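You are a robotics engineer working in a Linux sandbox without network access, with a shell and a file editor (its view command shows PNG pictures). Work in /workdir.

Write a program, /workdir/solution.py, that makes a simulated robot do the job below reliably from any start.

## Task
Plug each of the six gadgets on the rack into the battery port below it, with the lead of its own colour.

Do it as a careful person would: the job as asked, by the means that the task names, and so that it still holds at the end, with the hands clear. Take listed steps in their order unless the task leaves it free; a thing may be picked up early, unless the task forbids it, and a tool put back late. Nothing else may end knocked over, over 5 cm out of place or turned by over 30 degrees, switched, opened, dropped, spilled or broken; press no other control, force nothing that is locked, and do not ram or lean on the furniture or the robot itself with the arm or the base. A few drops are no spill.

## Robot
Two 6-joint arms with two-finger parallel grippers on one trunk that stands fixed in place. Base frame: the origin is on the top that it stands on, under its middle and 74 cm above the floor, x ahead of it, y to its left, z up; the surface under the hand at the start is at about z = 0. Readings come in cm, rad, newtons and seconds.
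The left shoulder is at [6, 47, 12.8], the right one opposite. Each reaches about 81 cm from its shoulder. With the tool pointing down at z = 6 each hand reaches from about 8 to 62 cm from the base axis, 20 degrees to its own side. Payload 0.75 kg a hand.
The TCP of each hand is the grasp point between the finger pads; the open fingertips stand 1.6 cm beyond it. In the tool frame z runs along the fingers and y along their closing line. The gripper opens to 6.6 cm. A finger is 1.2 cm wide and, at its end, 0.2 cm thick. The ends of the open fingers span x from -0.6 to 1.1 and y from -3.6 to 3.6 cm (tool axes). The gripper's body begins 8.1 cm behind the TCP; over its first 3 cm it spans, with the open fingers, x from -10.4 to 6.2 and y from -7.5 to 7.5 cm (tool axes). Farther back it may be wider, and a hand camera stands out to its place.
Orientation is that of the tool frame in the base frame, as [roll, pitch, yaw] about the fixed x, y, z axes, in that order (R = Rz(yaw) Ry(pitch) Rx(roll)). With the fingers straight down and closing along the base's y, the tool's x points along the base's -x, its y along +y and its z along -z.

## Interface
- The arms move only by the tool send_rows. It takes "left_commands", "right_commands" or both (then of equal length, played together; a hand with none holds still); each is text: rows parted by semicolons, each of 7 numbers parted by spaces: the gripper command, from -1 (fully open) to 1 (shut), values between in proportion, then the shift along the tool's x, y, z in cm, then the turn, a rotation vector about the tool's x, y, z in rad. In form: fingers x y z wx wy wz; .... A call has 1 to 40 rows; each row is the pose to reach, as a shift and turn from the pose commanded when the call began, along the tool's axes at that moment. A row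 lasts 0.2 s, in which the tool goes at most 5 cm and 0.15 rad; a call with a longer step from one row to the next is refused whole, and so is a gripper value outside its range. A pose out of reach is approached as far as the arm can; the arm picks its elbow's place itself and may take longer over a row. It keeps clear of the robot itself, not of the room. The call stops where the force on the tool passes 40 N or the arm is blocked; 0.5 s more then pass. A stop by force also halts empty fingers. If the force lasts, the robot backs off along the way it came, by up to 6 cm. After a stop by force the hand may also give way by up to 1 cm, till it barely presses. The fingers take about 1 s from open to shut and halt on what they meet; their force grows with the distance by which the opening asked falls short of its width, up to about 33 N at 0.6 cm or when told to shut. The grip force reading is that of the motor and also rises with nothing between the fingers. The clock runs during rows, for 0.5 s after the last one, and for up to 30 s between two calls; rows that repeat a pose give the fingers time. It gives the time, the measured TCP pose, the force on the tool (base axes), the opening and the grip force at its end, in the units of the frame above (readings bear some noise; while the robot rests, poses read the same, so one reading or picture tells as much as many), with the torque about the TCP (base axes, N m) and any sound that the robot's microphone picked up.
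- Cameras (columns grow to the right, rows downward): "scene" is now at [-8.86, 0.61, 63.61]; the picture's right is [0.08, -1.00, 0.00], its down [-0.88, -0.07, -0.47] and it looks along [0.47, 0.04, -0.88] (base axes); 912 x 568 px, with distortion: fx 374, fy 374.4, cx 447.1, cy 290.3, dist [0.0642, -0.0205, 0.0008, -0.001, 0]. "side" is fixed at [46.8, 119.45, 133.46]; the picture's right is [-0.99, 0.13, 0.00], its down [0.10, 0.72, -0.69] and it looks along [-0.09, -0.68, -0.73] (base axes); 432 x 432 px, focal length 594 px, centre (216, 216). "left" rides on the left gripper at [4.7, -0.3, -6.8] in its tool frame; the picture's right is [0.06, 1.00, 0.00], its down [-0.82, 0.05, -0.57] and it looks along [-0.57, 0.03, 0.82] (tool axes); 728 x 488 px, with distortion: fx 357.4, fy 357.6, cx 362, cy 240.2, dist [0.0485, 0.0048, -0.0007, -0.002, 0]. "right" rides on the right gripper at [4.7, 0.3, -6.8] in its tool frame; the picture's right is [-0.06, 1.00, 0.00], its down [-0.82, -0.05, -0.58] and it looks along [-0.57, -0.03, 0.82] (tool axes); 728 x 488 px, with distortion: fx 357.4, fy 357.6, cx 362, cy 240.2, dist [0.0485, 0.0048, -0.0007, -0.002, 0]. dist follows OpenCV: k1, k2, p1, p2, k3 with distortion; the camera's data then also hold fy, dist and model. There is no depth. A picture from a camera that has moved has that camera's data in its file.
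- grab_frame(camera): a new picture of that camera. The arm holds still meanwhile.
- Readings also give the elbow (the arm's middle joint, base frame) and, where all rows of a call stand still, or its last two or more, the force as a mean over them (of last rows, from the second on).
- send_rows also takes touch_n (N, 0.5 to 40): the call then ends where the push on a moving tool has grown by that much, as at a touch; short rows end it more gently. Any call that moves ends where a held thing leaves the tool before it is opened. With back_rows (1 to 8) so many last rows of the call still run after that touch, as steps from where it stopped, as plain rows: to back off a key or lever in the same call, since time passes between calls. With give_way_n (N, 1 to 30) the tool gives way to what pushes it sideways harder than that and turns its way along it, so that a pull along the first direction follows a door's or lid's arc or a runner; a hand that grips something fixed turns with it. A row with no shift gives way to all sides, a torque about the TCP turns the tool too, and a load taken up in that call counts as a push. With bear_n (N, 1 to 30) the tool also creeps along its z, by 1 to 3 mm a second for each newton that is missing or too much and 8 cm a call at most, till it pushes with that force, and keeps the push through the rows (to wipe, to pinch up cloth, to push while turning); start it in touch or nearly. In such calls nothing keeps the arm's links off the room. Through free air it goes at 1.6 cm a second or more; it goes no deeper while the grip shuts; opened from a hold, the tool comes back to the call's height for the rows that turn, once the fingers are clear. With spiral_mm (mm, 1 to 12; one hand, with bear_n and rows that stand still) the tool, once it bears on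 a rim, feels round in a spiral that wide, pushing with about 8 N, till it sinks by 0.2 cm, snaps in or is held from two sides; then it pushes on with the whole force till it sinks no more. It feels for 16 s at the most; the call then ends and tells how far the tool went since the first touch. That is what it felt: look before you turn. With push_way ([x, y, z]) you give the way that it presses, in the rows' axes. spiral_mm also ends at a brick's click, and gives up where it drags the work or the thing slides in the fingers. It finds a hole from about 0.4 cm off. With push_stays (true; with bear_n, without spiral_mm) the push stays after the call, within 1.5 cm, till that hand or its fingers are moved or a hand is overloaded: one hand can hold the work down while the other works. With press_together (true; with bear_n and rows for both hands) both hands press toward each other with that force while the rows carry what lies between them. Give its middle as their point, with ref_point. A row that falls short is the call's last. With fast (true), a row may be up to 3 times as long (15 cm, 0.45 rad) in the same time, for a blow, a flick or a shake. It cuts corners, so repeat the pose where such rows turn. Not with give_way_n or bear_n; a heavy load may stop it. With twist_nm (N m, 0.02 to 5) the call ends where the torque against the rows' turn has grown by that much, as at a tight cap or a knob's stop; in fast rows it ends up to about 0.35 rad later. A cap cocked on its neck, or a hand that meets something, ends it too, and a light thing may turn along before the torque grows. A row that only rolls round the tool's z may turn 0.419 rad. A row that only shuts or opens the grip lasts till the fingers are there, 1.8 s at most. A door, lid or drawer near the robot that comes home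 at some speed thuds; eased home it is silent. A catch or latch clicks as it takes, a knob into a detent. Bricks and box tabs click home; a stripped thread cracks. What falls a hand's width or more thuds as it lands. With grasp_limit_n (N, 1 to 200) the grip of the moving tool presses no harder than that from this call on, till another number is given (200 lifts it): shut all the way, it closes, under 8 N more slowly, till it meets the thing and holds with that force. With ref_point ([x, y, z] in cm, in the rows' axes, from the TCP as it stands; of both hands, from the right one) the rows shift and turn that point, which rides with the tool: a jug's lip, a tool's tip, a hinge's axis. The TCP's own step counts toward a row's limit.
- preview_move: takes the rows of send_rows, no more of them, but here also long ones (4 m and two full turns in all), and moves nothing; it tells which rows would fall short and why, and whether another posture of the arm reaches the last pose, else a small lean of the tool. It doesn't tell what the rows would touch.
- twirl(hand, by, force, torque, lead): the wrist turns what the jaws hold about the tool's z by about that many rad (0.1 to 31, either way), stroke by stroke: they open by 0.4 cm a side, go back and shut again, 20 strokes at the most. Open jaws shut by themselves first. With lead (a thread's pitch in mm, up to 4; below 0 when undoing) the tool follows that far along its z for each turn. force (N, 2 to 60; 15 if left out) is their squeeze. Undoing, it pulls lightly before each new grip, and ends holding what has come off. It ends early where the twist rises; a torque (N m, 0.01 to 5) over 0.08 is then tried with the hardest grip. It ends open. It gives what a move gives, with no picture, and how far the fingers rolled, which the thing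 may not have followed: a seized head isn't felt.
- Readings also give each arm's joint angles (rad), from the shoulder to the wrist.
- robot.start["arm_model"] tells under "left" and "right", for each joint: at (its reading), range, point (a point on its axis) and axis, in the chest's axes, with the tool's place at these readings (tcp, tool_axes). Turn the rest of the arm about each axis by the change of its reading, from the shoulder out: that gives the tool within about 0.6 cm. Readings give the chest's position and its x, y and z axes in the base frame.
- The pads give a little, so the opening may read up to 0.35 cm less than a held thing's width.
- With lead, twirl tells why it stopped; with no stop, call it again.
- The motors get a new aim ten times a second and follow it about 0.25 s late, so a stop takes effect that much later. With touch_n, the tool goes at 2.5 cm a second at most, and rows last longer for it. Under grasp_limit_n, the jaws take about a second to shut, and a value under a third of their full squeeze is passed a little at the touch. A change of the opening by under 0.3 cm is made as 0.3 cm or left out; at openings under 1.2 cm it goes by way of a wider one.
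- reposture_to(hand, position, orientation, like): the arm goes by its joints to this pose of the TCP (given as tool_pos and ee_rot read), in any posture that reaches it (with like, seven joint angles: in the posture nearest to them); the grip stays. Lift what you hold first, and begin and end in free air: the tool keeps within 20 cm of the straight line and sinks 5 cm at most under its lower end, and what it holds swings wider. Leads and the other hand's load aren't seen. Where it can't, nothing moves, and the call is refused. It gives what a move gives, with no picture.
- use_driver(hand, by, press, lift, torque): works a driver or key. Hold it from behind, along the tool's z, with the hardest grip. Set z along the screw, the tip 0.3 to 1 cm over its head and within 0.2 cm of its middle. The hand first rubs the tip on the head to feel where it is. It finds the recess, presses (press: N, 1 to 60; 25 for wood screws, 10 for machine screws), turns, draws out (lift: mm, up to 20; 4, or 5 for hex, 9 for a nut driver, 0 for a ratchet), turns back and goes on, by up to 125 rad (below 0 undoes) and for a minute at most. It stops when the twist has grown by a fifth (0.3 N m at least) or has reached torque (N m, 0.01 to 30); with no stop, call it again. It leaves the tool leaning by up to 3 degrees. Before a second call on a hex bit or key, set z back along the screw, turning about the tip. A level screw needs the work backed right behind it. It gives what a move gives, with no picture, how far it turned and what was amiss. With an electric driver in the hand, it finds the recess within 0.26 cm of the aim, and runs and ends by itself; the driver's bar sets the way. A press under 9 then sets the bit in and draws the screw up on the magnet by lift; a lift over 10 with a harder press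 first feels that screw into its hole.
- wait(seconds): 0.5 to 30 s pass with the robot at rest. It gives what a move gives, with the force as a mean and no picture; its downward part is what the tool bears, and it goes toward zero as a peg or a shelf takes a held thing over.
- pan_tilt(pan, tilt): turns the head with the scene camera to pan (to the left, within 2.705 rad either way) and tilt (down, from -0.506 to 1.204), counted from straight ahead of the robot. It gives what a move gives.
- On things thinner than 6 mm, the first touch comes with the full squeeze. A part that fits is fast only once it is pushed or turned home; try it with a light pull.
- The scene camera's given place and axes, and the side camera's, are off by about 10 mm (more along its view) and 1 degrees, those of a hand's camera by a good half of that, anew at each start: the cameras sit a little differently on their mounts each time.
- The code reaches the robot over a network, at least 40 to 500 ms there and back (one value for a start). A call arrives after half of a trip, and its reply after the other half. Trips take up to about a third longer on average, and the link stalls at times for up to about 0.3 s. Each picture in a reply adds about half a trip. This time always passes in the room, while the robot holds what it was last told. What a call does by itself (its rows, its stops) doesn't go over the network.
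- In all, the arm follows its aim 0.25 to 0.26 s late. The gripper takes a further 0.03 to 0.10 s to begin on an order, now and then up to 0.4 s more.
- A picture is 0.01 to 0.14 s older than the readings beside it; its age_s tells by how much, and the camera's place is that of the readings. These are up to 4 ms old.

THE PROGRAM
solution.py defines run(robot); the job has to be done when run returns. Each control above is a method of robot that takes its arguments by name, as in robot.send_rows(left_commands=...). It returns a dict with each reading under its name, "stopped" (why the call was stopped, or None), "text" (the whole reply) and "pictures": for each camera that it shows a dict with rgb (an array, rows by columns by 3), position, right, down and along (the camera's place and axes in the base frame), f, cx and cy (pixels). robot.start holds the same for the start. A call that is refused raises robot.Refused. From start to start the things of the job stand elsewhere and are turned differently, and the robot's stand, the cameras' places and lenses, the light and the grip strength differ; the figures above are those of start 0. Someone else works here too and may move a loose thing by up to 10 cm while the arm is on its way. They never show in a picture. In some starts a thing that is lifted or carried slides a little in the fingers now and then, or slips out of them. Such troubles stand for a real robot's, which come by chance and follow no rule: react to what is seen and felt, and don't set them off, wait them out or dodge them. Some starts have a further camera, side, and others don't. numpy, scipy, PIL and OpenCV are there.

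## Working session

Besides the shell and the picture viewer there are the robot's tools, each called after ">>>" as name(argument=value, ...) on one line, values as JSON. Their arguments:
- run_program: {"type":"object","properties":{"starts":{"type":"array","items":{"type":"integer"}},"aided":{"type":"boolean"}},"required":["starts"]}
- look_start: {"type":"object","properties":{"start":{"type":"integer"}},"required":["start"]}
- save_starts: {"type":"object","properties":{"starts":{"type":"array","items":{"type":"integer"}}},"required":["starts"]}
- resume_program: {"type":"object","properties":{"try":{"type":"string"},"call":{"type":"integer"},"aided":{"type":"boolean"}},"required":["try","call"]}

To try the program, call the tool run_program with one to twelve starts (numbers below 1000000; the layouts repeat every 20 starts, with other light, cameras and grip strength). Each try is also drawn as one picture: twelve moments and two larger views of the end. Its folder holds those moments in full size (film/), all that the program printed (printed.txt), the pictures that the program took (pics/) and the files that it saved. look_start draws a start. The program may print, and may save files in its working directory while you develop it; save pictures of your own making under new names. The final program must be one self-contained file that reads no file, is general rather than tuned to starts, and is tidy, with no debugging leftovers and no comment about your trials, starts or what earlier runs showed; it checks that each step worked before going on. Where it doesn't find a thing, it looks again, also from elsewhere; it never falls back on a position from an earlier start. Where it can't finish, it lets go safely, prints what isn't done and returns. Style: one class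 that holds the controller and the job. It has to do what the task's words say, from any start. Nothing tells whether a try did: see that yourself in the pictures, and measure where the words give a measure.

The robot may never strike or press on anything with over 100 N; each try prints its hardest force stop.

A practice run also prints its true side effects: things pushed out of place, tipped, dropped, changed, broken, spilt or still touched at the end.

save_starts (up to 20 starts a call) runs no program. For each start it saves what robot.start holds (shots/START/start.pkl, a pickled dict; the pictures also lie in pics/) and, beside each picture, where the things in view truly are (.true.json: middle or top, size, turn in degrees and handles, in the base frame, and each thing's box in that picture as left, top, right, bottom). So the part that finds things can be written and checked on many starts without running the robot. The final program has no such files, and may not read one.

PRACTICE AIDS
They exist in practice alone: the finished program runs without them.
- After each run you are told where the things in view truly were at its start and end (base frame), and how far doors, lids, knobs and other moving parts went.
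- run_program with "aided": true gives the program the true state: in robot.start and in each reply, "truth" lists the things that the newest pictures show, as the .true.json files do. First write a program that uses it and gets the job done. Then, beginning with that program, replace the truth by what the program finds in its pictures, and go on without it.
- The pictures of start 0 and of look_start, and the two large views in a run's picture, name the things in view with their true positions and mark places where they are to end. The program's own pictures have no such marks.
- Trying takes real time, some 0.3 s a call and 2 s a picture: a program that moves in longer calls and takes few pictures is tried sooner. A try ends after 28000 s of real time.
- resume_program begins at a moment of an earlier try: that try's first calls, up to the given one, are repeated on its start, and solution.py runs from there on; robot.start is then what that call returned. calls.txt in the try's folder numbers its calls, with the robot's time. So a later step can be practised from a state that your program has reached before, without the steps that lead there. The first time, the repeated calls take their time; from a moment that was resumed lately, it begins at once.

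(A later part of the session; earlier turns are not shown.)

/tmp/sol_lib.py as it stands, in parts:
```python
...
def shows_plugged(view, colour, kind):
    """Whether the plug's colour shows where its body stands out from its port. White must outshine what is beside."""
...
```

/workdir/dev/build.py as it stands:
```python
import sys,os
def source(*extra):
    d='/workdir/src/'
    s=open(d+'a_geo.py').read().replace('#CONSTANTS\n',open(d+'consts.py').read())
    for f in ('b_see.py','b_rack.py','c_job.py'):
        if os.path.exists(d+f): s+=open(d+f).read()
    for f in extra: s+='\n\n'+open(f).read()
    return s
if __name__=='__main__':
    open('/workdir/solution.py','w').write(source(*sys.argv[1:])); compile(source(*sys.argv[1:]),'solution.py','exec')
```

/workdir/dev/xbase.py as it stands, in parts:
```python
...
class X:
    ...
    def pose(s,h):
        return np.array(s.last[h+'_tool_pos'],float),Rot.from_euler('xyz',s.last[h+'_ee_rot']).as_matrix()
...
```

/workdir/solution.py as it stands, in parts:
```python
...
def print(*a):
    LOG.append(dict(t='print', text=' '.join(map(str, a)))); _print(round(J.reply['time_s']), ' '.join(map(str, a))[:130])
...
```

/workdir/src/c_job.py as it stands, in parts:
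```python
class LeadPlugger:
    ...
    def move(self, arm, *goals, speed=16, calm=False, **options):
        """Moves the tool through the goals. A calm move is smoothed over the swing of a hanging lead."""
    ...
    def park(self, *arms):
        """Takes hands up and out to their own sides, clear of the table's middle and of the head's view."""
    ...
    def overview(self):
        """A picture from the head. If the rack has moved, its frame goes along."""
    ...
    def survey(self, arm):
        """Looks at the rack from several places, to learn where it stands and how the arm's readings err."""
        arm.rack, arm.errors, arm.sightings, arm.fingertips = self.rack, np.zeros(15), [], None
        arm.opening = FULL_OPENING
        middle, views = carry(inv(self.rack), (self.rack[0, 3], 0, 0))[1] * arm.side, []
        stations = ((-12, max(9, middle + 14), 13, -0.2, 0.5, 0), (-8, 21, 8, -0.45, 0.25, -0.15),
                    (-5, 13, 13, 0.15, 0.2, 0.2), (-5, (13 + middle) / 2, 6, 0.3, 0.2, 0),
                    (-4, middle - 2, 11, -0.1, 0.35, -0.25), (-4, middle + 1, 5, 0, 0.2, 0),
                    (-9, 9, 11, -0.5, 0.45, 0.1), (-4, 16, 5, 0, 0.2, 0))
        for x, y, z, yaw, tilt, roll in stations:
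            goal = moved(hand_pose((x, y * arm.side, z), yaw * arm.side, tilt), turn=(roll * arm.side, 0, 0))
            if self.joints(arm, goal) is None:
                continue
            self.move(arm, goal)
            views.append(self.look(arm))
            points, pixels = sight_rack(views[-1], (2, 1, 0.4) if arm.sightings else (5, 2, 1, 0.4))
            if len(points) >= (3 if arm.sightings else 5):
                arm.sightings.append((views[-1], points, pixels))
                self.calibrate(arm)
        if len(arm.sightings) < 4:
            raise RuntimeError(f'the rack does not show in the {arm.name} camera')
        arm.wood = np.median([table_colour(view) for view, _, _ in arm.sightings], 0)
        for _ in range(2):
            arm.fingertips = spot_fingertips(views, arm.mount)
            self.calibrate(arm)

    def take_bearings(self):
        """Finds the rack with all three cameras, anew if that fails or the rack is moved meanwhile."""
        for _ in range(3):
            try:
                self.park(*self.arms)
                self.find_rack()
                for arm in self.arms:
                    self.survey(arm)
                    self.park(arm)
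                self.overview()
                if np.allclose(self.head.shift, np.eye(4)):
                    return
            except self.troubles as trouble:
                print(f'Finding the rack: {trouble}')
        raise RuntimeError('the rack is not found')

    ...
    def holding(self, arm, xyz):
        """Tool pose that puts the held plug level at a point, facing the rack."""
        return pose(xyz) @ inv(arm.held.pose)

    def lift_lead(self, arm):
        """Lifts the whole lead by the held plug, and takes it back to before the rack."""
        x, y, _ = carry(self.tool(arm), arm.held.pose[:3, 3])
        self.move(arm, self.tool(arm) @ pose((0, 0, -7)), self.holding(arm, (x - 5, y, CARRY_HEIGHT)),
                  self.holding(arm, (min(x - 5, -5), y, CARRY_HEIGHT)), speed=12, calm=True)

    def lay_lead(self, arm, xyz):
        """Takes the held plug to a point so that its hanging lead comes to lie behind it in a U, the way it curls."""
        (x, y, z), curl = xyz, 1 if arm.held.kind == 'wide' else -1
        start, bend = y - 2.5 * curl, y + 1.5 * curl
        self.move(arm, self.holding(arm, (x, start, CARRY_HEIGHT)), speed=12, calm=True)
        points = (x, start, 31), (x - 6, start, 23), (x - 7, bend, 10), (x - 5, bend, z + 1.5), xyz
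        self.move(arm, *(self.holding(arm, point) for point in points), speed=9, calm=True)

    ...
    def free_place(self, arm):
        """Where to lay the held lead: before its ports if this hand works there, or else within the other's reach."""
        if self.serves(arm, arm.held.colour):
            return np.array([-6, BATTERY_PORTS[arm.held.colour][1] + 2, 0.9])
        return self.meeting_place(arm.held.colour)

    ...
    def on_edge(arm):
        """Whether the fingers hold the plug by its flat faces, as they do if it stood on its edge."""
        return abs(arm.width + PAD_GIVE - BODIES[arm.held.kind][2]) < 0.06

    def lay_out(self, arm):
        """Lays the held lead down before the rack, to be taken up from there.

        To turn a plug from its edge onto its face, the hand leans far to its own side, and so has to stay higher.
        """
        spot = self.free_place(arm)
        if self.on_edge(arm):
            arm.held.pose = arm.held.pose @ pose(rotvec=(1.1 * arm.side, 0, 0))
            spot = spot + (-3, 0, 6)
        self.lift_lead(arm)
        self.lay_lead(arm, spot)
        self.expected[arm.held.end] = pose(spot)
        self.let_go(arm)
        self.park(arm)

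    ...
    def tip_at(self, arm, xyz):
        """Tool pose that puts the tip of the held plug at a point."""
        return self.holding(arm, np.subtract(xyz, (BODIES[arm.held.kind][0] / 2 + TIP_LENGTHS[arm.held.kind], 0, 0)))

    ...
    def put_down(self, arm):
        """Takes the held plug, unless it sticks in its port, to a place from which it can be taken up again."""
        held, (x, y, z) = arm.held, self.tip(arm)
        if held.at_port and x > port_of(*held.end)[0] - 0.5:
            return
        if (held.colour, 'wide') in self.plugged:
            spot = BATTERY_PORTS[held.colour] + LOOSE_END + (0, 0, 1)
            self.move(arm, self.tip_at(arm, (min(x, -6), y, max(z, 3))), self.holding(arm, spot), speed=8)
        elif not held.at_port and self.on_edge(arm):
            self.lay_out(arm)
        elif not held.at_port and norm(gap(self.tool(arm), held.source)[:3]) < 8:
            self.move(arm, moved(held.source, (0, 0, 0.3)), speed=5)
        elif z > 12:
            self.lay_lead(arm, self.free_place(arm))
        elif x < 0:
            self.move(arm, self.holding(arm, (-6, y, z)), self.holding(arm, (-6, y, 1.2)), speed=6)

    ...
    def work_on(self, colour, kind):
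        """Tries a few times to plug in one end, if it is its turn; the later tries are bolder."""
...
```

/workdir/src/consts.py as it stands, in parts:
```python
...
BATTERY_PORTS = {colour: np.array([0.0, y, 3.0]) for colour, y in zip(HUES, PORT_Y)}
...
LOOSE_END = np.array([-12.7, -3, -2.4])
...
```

```bash
cd /workdir && cat src/b_see.py src/b_rack.py
```

```text
def likeness(rgb, colour, wood):
    """How far colours lie on the way from that of the table (0) to the named one (1)."""
    way = HUES[colour] - WOOD
    off = (chroma(rgb) - wood) / (way @ way)
    along = off @ way
    return np.minimum(along, 3 - along) - np.abs(off @ (-way[1], way[0]))


def colour_map(view, colour):
    """For each pixel, from 0 to 1, whether it shows the named colour."""
    rgb = cv2.GaussianBlur(view.rgb, (0, 0), 0.8)
    share = np.clip(likeness(rgb, colour, view.wood) * 4 - 1, 0, 1)
    if colour == 'white':
        share *= np.clip((rgb[..., 1] - 25) / 20, 0, 1)
    return share.astype(np.float32)


# ------------------------------------------------------------------------------------------------------- plugs

def rest_height(plug):
    """Height at which a plug is likely to lie: on a mat beside the rack, or else on the bare table."""
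    return 1.2 if abs(plug[1, 3]) > RACK_HALF_WIDTH + 1 else 0.6


def spot_plugs(view, colour, middle, reach, count=4):
    """Likely plugs of a colour that lie level, within reach (x, y) of a point and off the rack, best first."""
    cell = 0.2
    xs, ys = (np.arange(-r - 5, r + 5, cell) + m for r, m in zip(reach, middle))
    grid = np.stack(np.meshgrid(xs, ys, middle[2], indexing='ij'), -1)[:, :, 0]
    plan = sample(colour_map(view, colour), project(view, grid))
    x, y = np.mgrid[-22:23, -22:23] * cell
    yaws = np.arange(-18, 18) * np.pi / 18
    scores = []
    for yaw in yaws:
        along, across = x * np.cos(yaw) + y * np.sin(yaw), np.abs(y * np.cos(yaw) - x * np.sin(yaw))
        body = (np.abs(along) < 1.3) * (across < 0.65) * (0.1 + across)
        sides = (np.abs(along) < 2.2) & (np.abs(across - 1.6) < 0.3)
        cord = (np.abs(along + 2.5) < 0.6) & (across < 0.3)
        ahead = (np.abs(along - 2.7) < 0.6) & (across < 0.5)
        kernel = body / body.sum() - sides / sides.sum() + 0.3 * (cord / cord.sum() - ahead / ahead.sum())
        scores.append(cv2.filter2D(plan, -1, kernel, borderType=cv2.BORDER_CONSTANT))
    best, which = np.max(scores, 0), np.argmax(scores, 0)
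    best[np.any(np.abs(grid - middle)[..., :2] > reach, -1)] = 0
    sights = view.pose[:3, 3] - grid
    for rise in (0, 4, 8):
        passing = grid + sights * rise / sights[..., 2:]
        best[(passing[..., 0] > -3.5) & (np.abs(passing[..., 1]) < RACK_HALF_WIDTH - 2)] = 0
    found = []
    while len(found) < count and best.max() > 0.35:
        at = np.unravel_index(best.argmax(), best.shape)
        found.append(SimpleNamespace(pose=pose(grid[at], (0, 0, yaws[which[at]])), score=best[at]))
        best[norm(grid - grid[at], axis=-1) < 3.5] = 0
    return found


def plug_outline(size, eye, pale):
    """Points on the outline of a plug's body seen from the eye, with outward and lengthwise directions.

    A pale body looks like its metal tip, so of its front only the shoulders are given.
    """
    half = np.array(size) / 2 - EDGE_RADIUS
    rows = []
    for axis, signs in product(range(3), product((-1, 1), repeat=2)):
        corner = np.insert(signs, axis, 0)
        if np.sum(corner * eye > half) != 1:
            continue
        way, pieces = np.eye(3)[axis], int(half[axis] / (0.13, 0.08, 0.13)[axis])
        for place in (np.arange(pieces) + 0.5) / pieces * 2 - 1:
            point = (corner + way * place) * half
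            out = np.cross(way, point - eye)
            out *= np.sign(out @ corner) / norm(out)
            shoulder = pale and corner[0] > 0 and axis == 1
            if shoulder:
                point[1] = np.copysign(half[1] + 0.02, place)
            rows.append((point + out * EDGE_RADIUS, out, way * (0.3 if shoulder else 1)))
    points, outward, lengthwise = np.moveaxis(rows, 1, 0)
    sleeve = np.outer(-size[0] / 2 - np.arange(0, 2, 0.2), (1, 0, 0)) - eye
    sights = (points - eye) / norm(points - eye, axis=1, keepdims=True)
    free = norm(np.cross(sights[:, None], sleeve), axis=-1).min(1) > 0.4
    return points[free], outward[free], lengthwise[free]


def plug_edges(view, colour, plug, outline, span, surely_there=False):
    """How far outside each outline point the plug's colour ends, and how plainly.

    A white plug may stand against the pale battery, so where it surely is, any change in brightness counts.
    """
    points, outward, lengthwise = (part[:, None, None] for part in outline)
    step, window = 0.01, 18
    offsets = np.arange(-round(span / step) - window, round(span / step) + window + 1) * step
    strips = points + outward * offsets[:, None] + lengthwise * np.linspace(-0.1, 0.1, 5)[:, None, None]
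    pixels = project(view, carry(plug, strips))
    profile = sample(view.rgb, pixels.reshape(-1, len(offsets), 2)).reshape(*strips.shape).mean(1)
    profile = cv2.GaussianBlur(profile, (13, 1), 2)
    share = np.clip(likeness(profile, colour, view.wood) * 2, 0, 1)
    if colour == 'white':
        blue = profile[..., 2]
        share = np.clip(blue / max(1, np.percentile(blue[:, :window], 70)) * 1.4, 0, 1) * (1 + share) / 2
    total = np.cumsum(share, 1)
    drop = (2 * total[:, window:-window] - total[:, :-2 * window] - total[:, 2 * window:]) / window
    if colour == 'white' and surely_there:
        ratio = (profile[:, window + 6:6 - window] + 15) / (profile[:, window - 6:-6 - window] + 15)
        drop = np.maximum(drop, np.minimum(0.7, norm(np.log(ratio), axis=-1) * 2.4))
    change = norm(np.gradient(np.sqrt(profile + 15), axis=1), axis=-1)[:, window:-window]
    best = np.argmax(np.maximum(drop, 0) ** 2 * change, 1)
    plain = drop[np.arange(len(best)), best] * inside(view, pixels).all((1, 2))
    return offsets[window + best], plain


def fit_outline(view, colour, kind, start, spread, spans=(0.6, 0.3, 0.12), surely_there=False):
    """Pose of a plug within the spread of the start pose, and the share of its outline that the picture bears out."""
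    def placed(x):
        return start @ pose(x[:3], x[3:])

    def misfit(x):
        return np.sum((project(view, carry(placed(x), points)) - seen) * normals, 1) / 0.03

    x = np.zeros(6)
    for span in spans:
        plug = placed(x)
        outline = plug_outline(BODIES[kind], carry(inv(plug), view.pose[:3, 3]), colour == 'white')
        offsets, plain = plug_edges(view, colour, plug, outline, span, surely_there)
        points, outward, lengthwise, offsets = (part[plain > 0.2] for part in (*outline, offsets))
        if len(points) < 8:
            return start, 0.0
        edge = points + outward * offsets[:, None]
        seen, out, along = (project(view, carry(plug, edge + 0.01 * way)) for way in (0, outward, lengthwise))
        normals = (along - seen)[:, ::-1] * (1, -1)
        normals *= 0.01 / np.sum(normals * (out - seen), 1, keepdims=True)
        x = solve(misfit, x, spread, (span * 25, span * 12, span * 12))
    return placed(x), np.sum(1 / (1 + (misfit(x) / 2.5) ** 2)) / len(plain)


def fit_plug(view, colour, kind, start, spread):
    """Like fit_outline, but goes on from each result for as long as that fits plainly better."""
    best = fit_outline(view, colour, kind, start, spread)
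    while 0.4 < best[1] < 0.9:
        again = fit_outline(view, colour, kind, best[0], spread)
        if again[1] < best[1] + 0.015 or again[0][2, 3] < 0.3:
            break
        best = again
    return best


# ------------------------------------------------------------------------------------------ rack and fingertips

def port_of(colour, kind):
    return (BATTERY_PORTS if kind == 'wide' else GADGET_PORTS)[colour]


def face_grid(half_width, half_height):
    """Offsets from a point of the rack's front to the cells of an upright picture around it."""
    y, z = np.meshgrid(*(-np.arange(-half, half + 1) * FACE_CELL for half in (half_width, half_height)))
    return np.stack([0 * y, y, z], -1)


def make_marks():
    """The ports and numerals on the rack's front, each with a picture of how it looks."""
    def port(kind):
        half = np.array(PORT_SIZES[kind]) / 2
        offsets = np.abs(face_grid(*np.round((half + 0.27) / FACE_CELL))[..., 1:])
        outside = norm(offsets, axis=-1) - half[0] if kind == 'round' else np.max(offsets - half, -1)
        return np.clip(outside / FACE_CELL + 0.5, 0, 1).astype(np.float32)

    marks = []
    for colour, strokes in zip(HUES, NUMERALS):
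        numeral = cv2.polylines(np.ones((111, 123), np.float32), [np.array(strokes) * (1, -1) + (61, 55)], False, 0, 16)
        marks += [SimpleNamespace(at=GADGET_PORTS[colour], look=port(GADGET_PLUGS[colour]), colour=colour),
                  SimpleNamespace(at=BATTERY_PORTS[colour], look=port('wide'), colour=None),
                  SimpleNamespace(at=BATTERY_PORTS[colour] + (0, 0, NUMERAL_RISE), colour=None,
                                  look=cv2.resize(numeral, (41, 37), interpolation=cv2.INTER_AREA))]
    return marks


MARKS = make_marks()


def contrast_weights(colour):
    """Weights of red, green and blue that set a colour off from what is darker or greyer."""
    red_green, green_blue = HUES[colour]
    rgb = np.exp(np.float32([red_green + green_blue, green_blue, 0]))
    return rgb / rgb.mean() - np.float32(0.85)


def match_mark(view, mark, span):
    """The point, within span of a mark and in its plane, at which it shows best, and how well it matches there."""
    pixels = project(view, mark.at + np.diag((0, FACE_CELL, FACE_CELL)))
    far = span > 3
    if not inside(view, pixels[0], 5) or far and mark.colour in (None, 'white'):
        return mark.at, 0
    blur = 1 / np.maximum(norm(pixels[1:] - pixels[0], axis=1), 0.05)
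    look = cv2.GaussianBlur(mark.look, (0, 0), blur[0], sigmaY=blur[1], borderType=cv2.BORDER_REPLICATE)
    k = int(span / FACE_CELL)
    face = sample(view.rgb, project(view, mark.at + face_grid(look.shape[1] // 2 + k, look.shape[0] // 2 + k)))
    match = cv2.matchTemplate(face @ contrast_weights(mark.colour or 'white'), look, cv2.TM_CCOEFF_NORMED)
    if far:
        around = sample(colour_map(view, mark.colour), project(view, mark.at + face_grid(k, k)))
        match *= cv2.blur(around, (70, 30)) > 0.5
    i, j = np.unravel_index(match.argmax(), match.shape)
    if not (0 < i < 2 * k and 0 < j < 2 * k):
        return mark.at, 0
    shift = (0, j - k + peak_offset(*match[i, j - 1:j + 2]), i - k + peak_offset(*match[i - 1:i + 2, j]))
    return mark.at - np.array(shift) * FACE_CELL, match[i, j]


def sight_rack(view, spans, spread=(1.5, 1.5, 1.5, 0.07, 0.07, 0.07), least=0.75):
    """Corrects the view's pose by the rack's marks. Gives the marks that agree and their pixels."""
    def misfit(x):
        return (project(view, points, start @ pose(x[:3], x[3:])) - pixels) / 0.5

    start, x = view.pose, np.zeros(6)
    for span in spans:
        found = [(mark.at, *match_mark(view, mark, span)) for mark in MARKS]
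        found = [(point, project(view, seen)) for point, seen, match in found if match > least]
        if not found:
            return np.zeros((0, 3)), np.zeros((0, 2))
        points, pixels = (np.array(part) for part in zip(*found))
        x = solve(misfit, x, spread, (100, 30, 10, 4, 2, 2))
        view.pose = start @ pose(x[:3], x[3:])
    agree = norm(misfit(x), axis=1) < 4
    return points[agree], pixels[agree]


def sight_port(view, port):
    """Where a port shows from close by; where the picture is not plain, its place on the rack."""
    eye = view.pose[:3, 3]
    seen, match = match_mark(view, min(MARKS, key=lambda mark: norm(mark.at - port)), 0.6)
    if match < 0.7:
        return port
    height = np.clip(seen[2], port[2] - 0.1, port[2] + 0.05)
    return eye + (seen - eye) * (height - eye[2]) / (seen[2] - eye[2])


def search_table(score, start, stages):
    """The pose on the table, near the start (x, y, yaw), with the best score.

    The score is told how to place points at all poses of a stage, which is a count and a size of steps.
    """
    def place(points):
        x, y, z = np.transpose(points)
        cos, sin = np.cos(tries[:, 2:]), np.sin(tries[:, 2:])
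        return np.stack([tries[:, :1] + cos * x - sin * y, tries[:, 1:2] + sin * x + cos * y, z + 0 * cos], -1)

    for counts, steps in stages:
        tries = start + np.array(list(product(*(range(-n, n + 1) for n in counts)))) * steps
        start = tries[np.argmax(score(place))]
    return pose((*start[:2], 0), (0, 0, start[2]))


def spot_rack(view):
    """Rough pose of the rack in the base frame, from the row of coloured gadgets."""
    def score(place):
        return sum(sample(share, project(view, place(rows[:, :3]), view.given)) @ rows[:, 3] for rows, share in probes)

    probes = []
    for colour, (x, y, z) in GADGET_PORTS.items():
        if colour != 'white':
            half, top = 1.6 if colour == 'orange' else 2.8, 2 * z - 7.5
            rows = [(x + deep, y + off, top, 1) for deep in (0.3, 2.8, 5.3) for off in (-half, 0, half)]
            rows += [(x, y + off, 7.9, 1) for off in (-half, half)]
            rows += [(x, y + off, 6.7, -0.5) for off in (-half, 0, half)]
            rows += [(x + 1.3, y + off, top, -0.5) for off in (-half - 1.3, half + 1.3)]
            probes.append((np.array(rows), cv2.GaussianBlur(colour_map(view, colour), (0, 0), 1.5)))
    return search_table(score, (33, 0, 0), (((12, 16, 6), (1.5, 1.5, 0.06)), ((5, 5, 4), (0.3, 0.3, 0.015))))


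def rack_shift(first, later, known):
    """How the rack has moved between two pictures from the same place, in its frame at the first.

    The known shift is kept unless another one fits plainly better.
    """
    def score(place):
        return np.mean(1 / (1 + np.sum((sample(now, project(first, place(points))) - looks) ** 2, -1) / 0.08), 1)

    section = (0, 1.8), (0, 5), (1.5, LEDGE_HEIGHT), (3.7, 8), (5.5, 8.8), (10, 8.8), (15, 8.8)
    points = np.array([(x, y, z) for x, z in section for y in np.arange(-21, 21, 0.7)])
    shift = known
    for counts, step in (((9, 9, 6), 1.2), ((4, 4, 4), 0.4), ((4, 4, 4), 0.1)):
        then, now = (np.log(cv2.GaussianBlur(view.rgb, (0, 0), 1 + 2 * step) + 30) for view in (first, later))
        looks = sample(then, project(first, points[None]))
        shift = search_table(score, twist(shift)[[0, 1, 5]], [(counts, (step, step, step / 20))])
    new, old = score(lambda points: np.array([carry(shift, points), carry(known, points)]))
    return shift if new > max(0.45, old + 0.04) else known


def shows_plugged(view, colour, kind):
    """Whether the plug's colour shows where its body stands out from its port. White must outshine what is beside."""
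    top = np.array([[(x, y, 0.6) for x in (-2.3, -1.9, -1.5)] for y in (-1.7, -0.25, 0, 0.25, 1.7)])
    pixels = project(view, port_of(colour, kind) + top)
    right, _, middle, _, left = sample(view.rgb, pixels).mean((1, 2)) + 15
    plain = colour != 'white' or middle > 1.55 * min(left, right)
    return plain and sample(colour_map(view, colour), pixels[1:-1]).mean() > 0.72


def table_colour(view):
    """How the bare table before the rack looks to this camera."""
    pixels = project(view, np.stack(np.meshgrid(np.arange(-16, -2, 0.5), np.arange(-20, 20, 0.5), 0), -1)[:, :, 0])
    rgb = sample(cv2.blur(view.rgb, (5, 5)), pixels)[inside(view, pixels)]
    hues = chroma(rgb[(rgb[:, 1] > 60) & (rgb[:, 0] < 240)])
    hues = hues[norm(hues - WOOD, axis=1) < 0.25]
    return np.median(hues, 0) if len(hues) > 20 else WOOD


def spot_fingertips(views, mount):
    """Pixels of the two open fingertips, which alone stay sharp in the mean of several pictures."""
    def fine(image):
        return image - cv2.GaussianBlur(image, (0, 0), 5)

    mean = np.log(np.mean([view.rgb.max(2) for view in views], 0) + 10)
    half, span, found = 40, 75, []
    for mirror in ((1, -1, 1), (1, 1, 1)):
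        tip = project(views[0], FINGERTIP * mirror, mount)
        outline = (project(views[0], FINGER_OUTLINE * mirror, mount) - tip + half + 0.5) * 4 - 0.5
        look = cv2.fillPoly(np.ones((8 * half + 4,) * 2, np.float32), [np.round(outline).astype(np.int32)], 0)
        look = cv2.GaussianBlur(cv2.resize(look, None, fx=0.25, fy=0.25, interpolation=cv2.INTER_AREA), (0, 0), 1)
        patch = cv2.getRectSubPix(mean, (2 * (half + span) + 1,) * 2, tuple(np.round(tip)))
        match = cv2.matchTemplate(fine(patch), fine(look), cv2.TM_CCOEFF_NORMED)
        i, j = np.add(np.unravel_index(match[1:-1, 1:-1].argmax(), (2 * span - 1,) * 2), 1)
        if match[i, j] < 0.35:
            raise RuntimeError('a fingertip does not show in its camera')
        found.append(np.round(tip) - span + (j + peak_offset(*match[i, j - 1:j + 2]),
                                             i + peak_offset(*match[i - 1:i + 2, j])))
    return np.array(found)
```

```bash
cd /workdir && cp -r src src_v027 && cat dev/ed.py dev/inject3.py && python3 - <<'EOF'
p='/workdir/src/c_job.py'
s=open(p).read()
old=s[s.index("    def lay_out(self, arm):"):s.index("        self.lift_lead(arm)\n        self.lay_lead(arm, spot)")]
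new='''    def tip_over(self, arm, spot):
        """Gives the point at which to let go of the held plug so that it comes to lie flat near a spot.

        To turn a plug from its edge onto its face, the hand leans far to its own side, and so has to stay higher.
        """
        if not self.on_edge(arm):
            return spot
        arm.held.pose = arm.held.pose @ pose(rotvec=(1.1 * arm.side, 0, 0))
        return spot + (-3, 0, 6)

    def lay_out(self, arm):
        """Lays the held lead down before the rack, to be taken up from there."""
        spot = self.tip_over(arm, self.free_place(arm))
'''
s=s.replace(old,new)
old='''            spot = BATTERY_PORTS[held.colour] + LOOSE_END + (0, 0, 1)
            self.move(arm, self.tip_at(arm, (min(x, -6), y, max(z, 3))), self.holding(arm, spot), speed=8)
'''
new='''            back = self.tip_at(arm, (min(x, -6), y, max(z, 3)))
            spot = self.tip_over(arm, BATTERY_PORTS[held.colour] + LOOSE_END + (0, 0, 1))
            self.move(arm, back, self.holding(arm, spot), speed=8)
'''
assert old in s
s=s.replace(old,new)
old='''            for _ in range(2):
                for end in ends:
                    self.work_on(*end)
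                self.park(*self.arms)
                view = self.overview()
                self.plugged = {end for end in self.plugged if shows_plugged(view, *end)}
'''
new='''            for _ in range(3):
                for end in ends:
                    self.work_on(*end)
                self.park(*self.arms)
                view = self.overview()
                self.plugged = {end for end in self.plugged if shows_plugged(view, *end)}
                if self.plugged == set(ends):
                    break
'''
assert old in s
s=s.replace(old,new)
open(p,'w').write(s)
EOF
diff src_v027/c_job.py src/c_job.py; python3 dev/build.py dev/hooks.py dev/inject3.py
```

```text
def sub(f,a,b):
    f='/workdir/src/'+f if '/' not in f else f
    s=open(f).read(); assert s.count(a)==1,(f,a[:60],s.count(a)); open(f,'w').write(s.replace(a,b))
def between(f,a,b,new):
    f='/workdir/src/'+f if '/' not in f else f
    s=open(f).read(); assert s.count(a)==1,(a,s.count(a)); i=s.index(a); k=s.index(b,i+1) if b else len(s); open(f,'w').write(s[:i]+new+s[k:])
class Dropper(Logged):
    rng = None; armed = None; count = 0
    def pick(self, arm, colour, kind, plug, wary):
        super().pick(arm, colour, kind, plug, wary)
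        if self.rng is None:
            self.rng = np.random.default_rng(int(abs(self.robot.start['left_tool_pos'][1] * 100) + self.head.view.rgb.sum() % 1000) + 2)
            self.todo = {int(self.rng.integers(a, a + 4)) for a in (0, 6, 12)}
        self.armed = None
        if self.count in self.todo:
            self.armed = self.rng.integers(3, 22) if kind == 'wide' else self.rng.integers(3, 13)
        self.count += 1
    def send(self, arm, aims, **o):
        if self.armed is not None and arm.held and not arm.held.at_port:
            if self.armed < len(aims):
                n, self.armed = self.armed, None
                super().send(arm, aims[:n + 1], **o); self.set_fingers(arm, 2.6); self.set_fingers(arm, 0); arm.aim_known = False
                return f'DROP at {self.tool(arm)[:3, 3].round()}'
            self.armed -= len(aims)
        return super().send(arm, aims, **o)
def run(robot):
    global J
    J = Dropper(robot)
    try: J.run()
    finally: J.save()
477,478c477,478
<     def lay_out(self, arm):
<         """Lays the held lead down before the rack, to be taken up from there.
---
>     def tip_over(self, arm, spot):
>         """Gives the point at which to let go of the held plug so that it comes to lie flat near a spot.
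482,485c482,489
<         spot = self.free_place(arm)
<         if self.on_edge(arm):
<             arm.held.pose = arm.held.pose @ pose(rotvec=(1.1 * arm.side, 0, 0))
<             spot = spot + (-3, 0, 6)
---
>         if not self.on_edge(arm):
>             return spot
>         arm.held.pose = arm.held.pose @ pose(rotvec=(1.1 * arm.side, 0, 0))
>         return spot + (-3, 0, 6)
> 
>     def lay_out(self, arm):
>         """Lays the held lead down before the rack, to be taken up from there."""
>         spot = self.tip_over(arm, self.free_place(arm))
604,605c608,610
<             spot = BATTERY_PORTS[held.colour] + LOOSE_END + (0, 0, 1)
<             self.move(arm, self.tip_at(arm, (min(x, -6), y, max(z, 3))), self.holding(arm, spot), speed=8)
---
>             back = self.tip_at(arm, (min(x, -6), y, max(z, 3)))
>             spot = self.tip_over(arm, BATTERY_PORTS[held.colour] + LOOSE_END + (0, 0, 1))
>             self.move(arm, back, self.holding(arm, spot), speed=8)
660c665
<             for _ in range(2):
---
>             for _ in range(3):
665a671,672
>                 if self.plugged == set(ends):
>                     break
```

>>> run_program(starts=[114,131,122], aided=true)

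```text
start 114: the program ran to its end; ended at 930 s after 527 calls; force stops 0; side effects: none; picture: runs/028_start114/film.png
truly, at the start (base frame, cm): orange lead middle [34.3, 27.4, 0.9]; orange wide plug middle [48.0, 28.6, 1.2], turned -90.0 degrees; orange round plug middle [40.5, 25.7, 1.2], turned -89.0 degrees; red lead middle [35.5, -35.9, 0.9]; red wide plug middle [49.2, -35.7, 1.2], turned -94.0 degrees; red narrow plug middle [41.3, -38.0, 1.2], turned -94.0 degrees; blue lead middle [34.2, 39.6, 0.9]; blue wide plug middle [47.9, 40.8, 1.2], turned -90.0 degrees; blue narrow plug middle [40.2, 37.9, 1.2], turned -89.0 degrees; white lead middle [35.1, -41.9, 0.9]; white wide plug middle [48.8, -41.8, 1.2], turned -94.0 degrees; white narrow plug middle [40.9, -44.1, 1.2], turned -94.0 degrees; green lead middle [34.2, 33.6, 0.9]; green wide plug middle [48.0, 34.7, 1.2], turned -90.0 degrees; green narrow plug middle [40.3, 31.8, 1.2], turned -89.0 degrees; yellow lead middle [35.9, -29.8, 0.9]
truly, at the end (base frame, cm): orange lead middle [25.2, 13.5, 4.6]; orange wide plug middle [31.8, 16.6, 3.0], turned -88.0 degrees; orange round plug middle [35.7, 16.7, 8.8], turned -87.0 degrees; red lead middle [28.9, 10.5, 8.7]; red wide plug middle [32.1, 10.2, 3.0], turned 91.0 degrees; red narrow plug middle [35.7, 10.3, 7.9], turned 95.0 degrees; blue lead middle [26.0, -0.5, 3.7]; blue wide plug middle [32.4, 2.6, 3.0], turned -89.0 degrees; blue narrow plug middle [36.1, 2.6, 7.9], turned -84.0 degrees; white lead middle [26.4, -8.1, 4.0]; white wide plug middle [32.8, -4.7, 3.0], turned -89.0 degrees; white narrow plug middle [36.5, -4.8, 8.1], turned -85.0 degrees; green lead middle [26.7, -15.2, 3.8]; green wide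 plug middle [33.1, -12.0, 3.0], turned -89.0 degrees; green narrow plug middle [36.8, -12.1, 7.9], turned -85.0 degrees; yellow lead middle [27.0, -22.5, 4.1]
113 red wide plug: DROP at [-11.   8.  36.]
139 red wide plug: it is not to be seen within reach
155 red wide plug: the fingers shut to 1.09 cm on it
534 white wide plug: DROP at [  7. -41.  40.]
713 blue narrow plug: DROP at [-2.  4. 10.]
930 All six gadgets are plugged in.

start 131: the program ran to its end; ended at 1050 s after 601 calls; force stops 0; side effects: none; picture: runs/028_start131/film.png
truly, at the start (base frame, cm): orange lead middle [26.1, 24.1, 0.9]; orange wide plug middle [39.9, 24.0, 1.2], turned -95.0 degrees; orange round plug middle [32.1, 21.9, 1.2], turned -95.0 degrees; red lead middle [29.8, -41.0, 0.9]; red wide plug middle [43.5, -39.7, 1.2], turned -89.0 degrees; red narrow plug middle [35.8, -42.7, 1.2], turned -89.0 degrees; blue lead middle [27.1, 36.3, 0.9]; blue wide plug middle [40.9, 36.2, 1.2], turned -95.0 degrees; blue narrow plug middle [33.0, 34.0, 1.2], turned -95.0 degrees; white lead middle [29.9, -47.1, 0.9]; white wide plug middle [43.6, -45.8, 1.2], turned -89.0 degrees; white narrow plug middle [35.9, -48.8, 1.2], turned -89.0 degrees; green lead middle [26.6, 30.3, 0.9]; green wide plug middle [40.4, 30.1, 1.2], turned -95.0 degrees; green narrow plug middle [32.5, 28.0, 1.2], turned -95.0 degrees; yellow lead middle [29.7, -35.0, 0.9]
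truly, at the end (base frame, cm): orange lead middle [18.5, 10.3, 4.3]; orange wide plug middle [25.3, 12.9, 3.0], turned -96.0 degrees; orange round plug middle [29.1, 12.5, 8.8], turned -94.0 degrees; red lead middle [17.9, 4.1, 3.7]; red wide plug middle [24.8, 6.5, 3.0], turned -97.0 degrees; red narrow plug middle [28.5, 6.0, 7.9], turned -89.0 degrees; blue lead middle [17.8, -3.7, 3.2]; blue wide plug middle [24.3, -1.1, 3.0], turned -97.0 degrees; blue narrow plug middle [28.0, -1.6, 7.9], turned -91.0 degrees; white lead middle [17.3, -11.2, 3.7]; white wide plug middle [23.7, -8.3, 3.0], turned -98.0 degrees; white narrow plug middle [27.4, -8.9, 8.1], turned -92.0 degrees; green lead middle [16.9, -18.4, 3.0]; green wide plug middle [23.2, -15.7, 3.0], turned -96.0 degrees; green narrow plug middle [26.9, -16.1, 7.9], turned -91.0 degrees; yellow lead middle [16.2, -25.7, 3.9]
71 yellow wide plug: stopped in row 12 (right hand): the held thing left the tool; the commanded pose is now the measured one
89 yellow wide plug: the fingers shut to 0.0 cm on it
111 yellow wide plug: DROP at [ 13. -30.   9.]
130 yellow wide plug: the fingers shut to 0.0 cm on it
430 green narrow plug: DROP at [ -9. -11.  10.]
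721 red wide plug: DROP at [ 18. -33.  20.]
1050 All six gadgets are plugged in.

start 122: the program ran to its end; ended at 995 s after 534 calls; force stops 0; side effects: none; picture: runs/028_start122/film.png
truly, at the start (base frame, cm): orange lead middle [33.8, 17.7, 0.9]; orange wide plug middle [47.4, 19.7, 1.2], turned -86.0 degrees; orange round plug middle [40.1, 16.4, 1.2], turned -86.0 degrees; red lead middle [31.2, -46.0, 0.9]; red wide plug middle [45.0, -45.8, 1.2], turned -94.0 degrees; red narrow plug middle [37.1, -48.1, 1.2], turned -94.0 degrees; blue lead middle [33.0, 29.9, 0.9]; blue wide plug middle [46.6, 31.8, 1.2], turned -86.0 degrees; blue narrow plug middle [39.1, 28.5, 1.2], turned -86.0 degrees; white lead middle [30.8, -52.0, 0.9]; white wide plug middle [44.6, -51.9, 1.2], turned -94.0 degrees; white narrow plug middle [36.7, -54.2, 1.2], turned -94.0 degrees; green lead middle [33.4, 23.8, 0.9]; green wide plug middle [47.0, 25.8, 1.2], turned -86.0 degrees; green narrow plug middle [39.5, 22.5, 1.2], turned -86.0 degrees; yellow lead middle [31.7, -39.9, 0.9]
truly, at the end (base frame, cm): orange lead middle [26.3, 2.7, 4.3]; orange wide plug middle [32.7, 6.0, 3.0], turned -88.0 degrees; orange round plug middle [36.6, 6.1, 8.9], turned -86.0 degrees; red lead middle [26.6, -3.5, 3.7]; red wide plug middle [33.1, -0.4, 3.0], turned -88.0 degrees; red narrow plug middle [36.8, -0.2, 7.9], turned -85.0 degrees; blue lead middle [27.4, -11.0, 3.1]; blue wide plug middle [33.5, -7.9, 3.0], turned -91.0 degrees; blue narrow plug middle [37.3, -7.9, 7.9], turned -84.0 degrees; white lead middle [27.8, -18.7, 3.9]; white wide plug middle [34.1, -15.3, 3.0], turned -89.0 degrees; white narrow plug middle [37.8, -15.2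, 8.1], turned -83.0 degrees; green lead middle [28.3, -25.9, 3.5]; green wide plug middle [34.6, -22.6, 3.0], turned -88.0 degrees; green narrow plug middle [38.3, -22.6, 7.9], turned -82.0 degrees; yellow lead middle [28.7, -33.1, 4.2]
76 yellow wide plug: DROP at [  5. -29.  28.]
519 blue wide plug: DROP at [ 8. 43. 39.]
537 blue wide plug: it has slid in the fingers
741 red wide plug: DROP at [-12.  13.  40.]
995 All six gadgets are plugged in.
```

```bash
cd /workdir && cat dev/ends.py && python3 dev/ends.py '028*' && python3 dev/build.py && cp solution.py solution_v029.py && cp -r src src_v029 && python3 - <<'EOF'
import re
s=open('/workdir/solution.py').read()
print(len(s.splitlines()), max(map(len,s.splitlines())))
for w in ('truth','open(','pickle','DROP','debug','start 0','trial','run 0','TODO','imwrite','save'):
    print(w, s.count(w))
EOF
python3 -m pyflakes solution.py 2>&1 | head
```

```text
import sys,glob,os,cv2
sys.path.insert(0,'/workdir/dev')
from mont import mont
ims=[]
for d in sorted(glob.glob('/workdir/runs/'+sys.argv[1])):
    fs=sorted([f for f in glob.glob(d+'/pics/*scene*') if f[-3:] in('png','jpg')],key=lambda f:int(os.path.basename(f).split('_')[0]))
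    im=cv2.resize(cv2.imread(fs[-1])[170:410,280:640],None,fx=1.6,fy=1.6,interpolation=cv2.INTER_CUBIC)
    cv2.putText(im,os.path.basename(d),(3,18),0,.6,(0,255,255),1); ims.append(im)
cv2.imwrite('/workdir/pics/ends.png',mont(ims,3,1))
1225 120
truth 0
open( 0
pickle 0
DROP 0
debug 0
start 0 0
trial 0
run 0 0
TODO 0
imwrite 0
save 0
python3.13: No module named pyflakes
```

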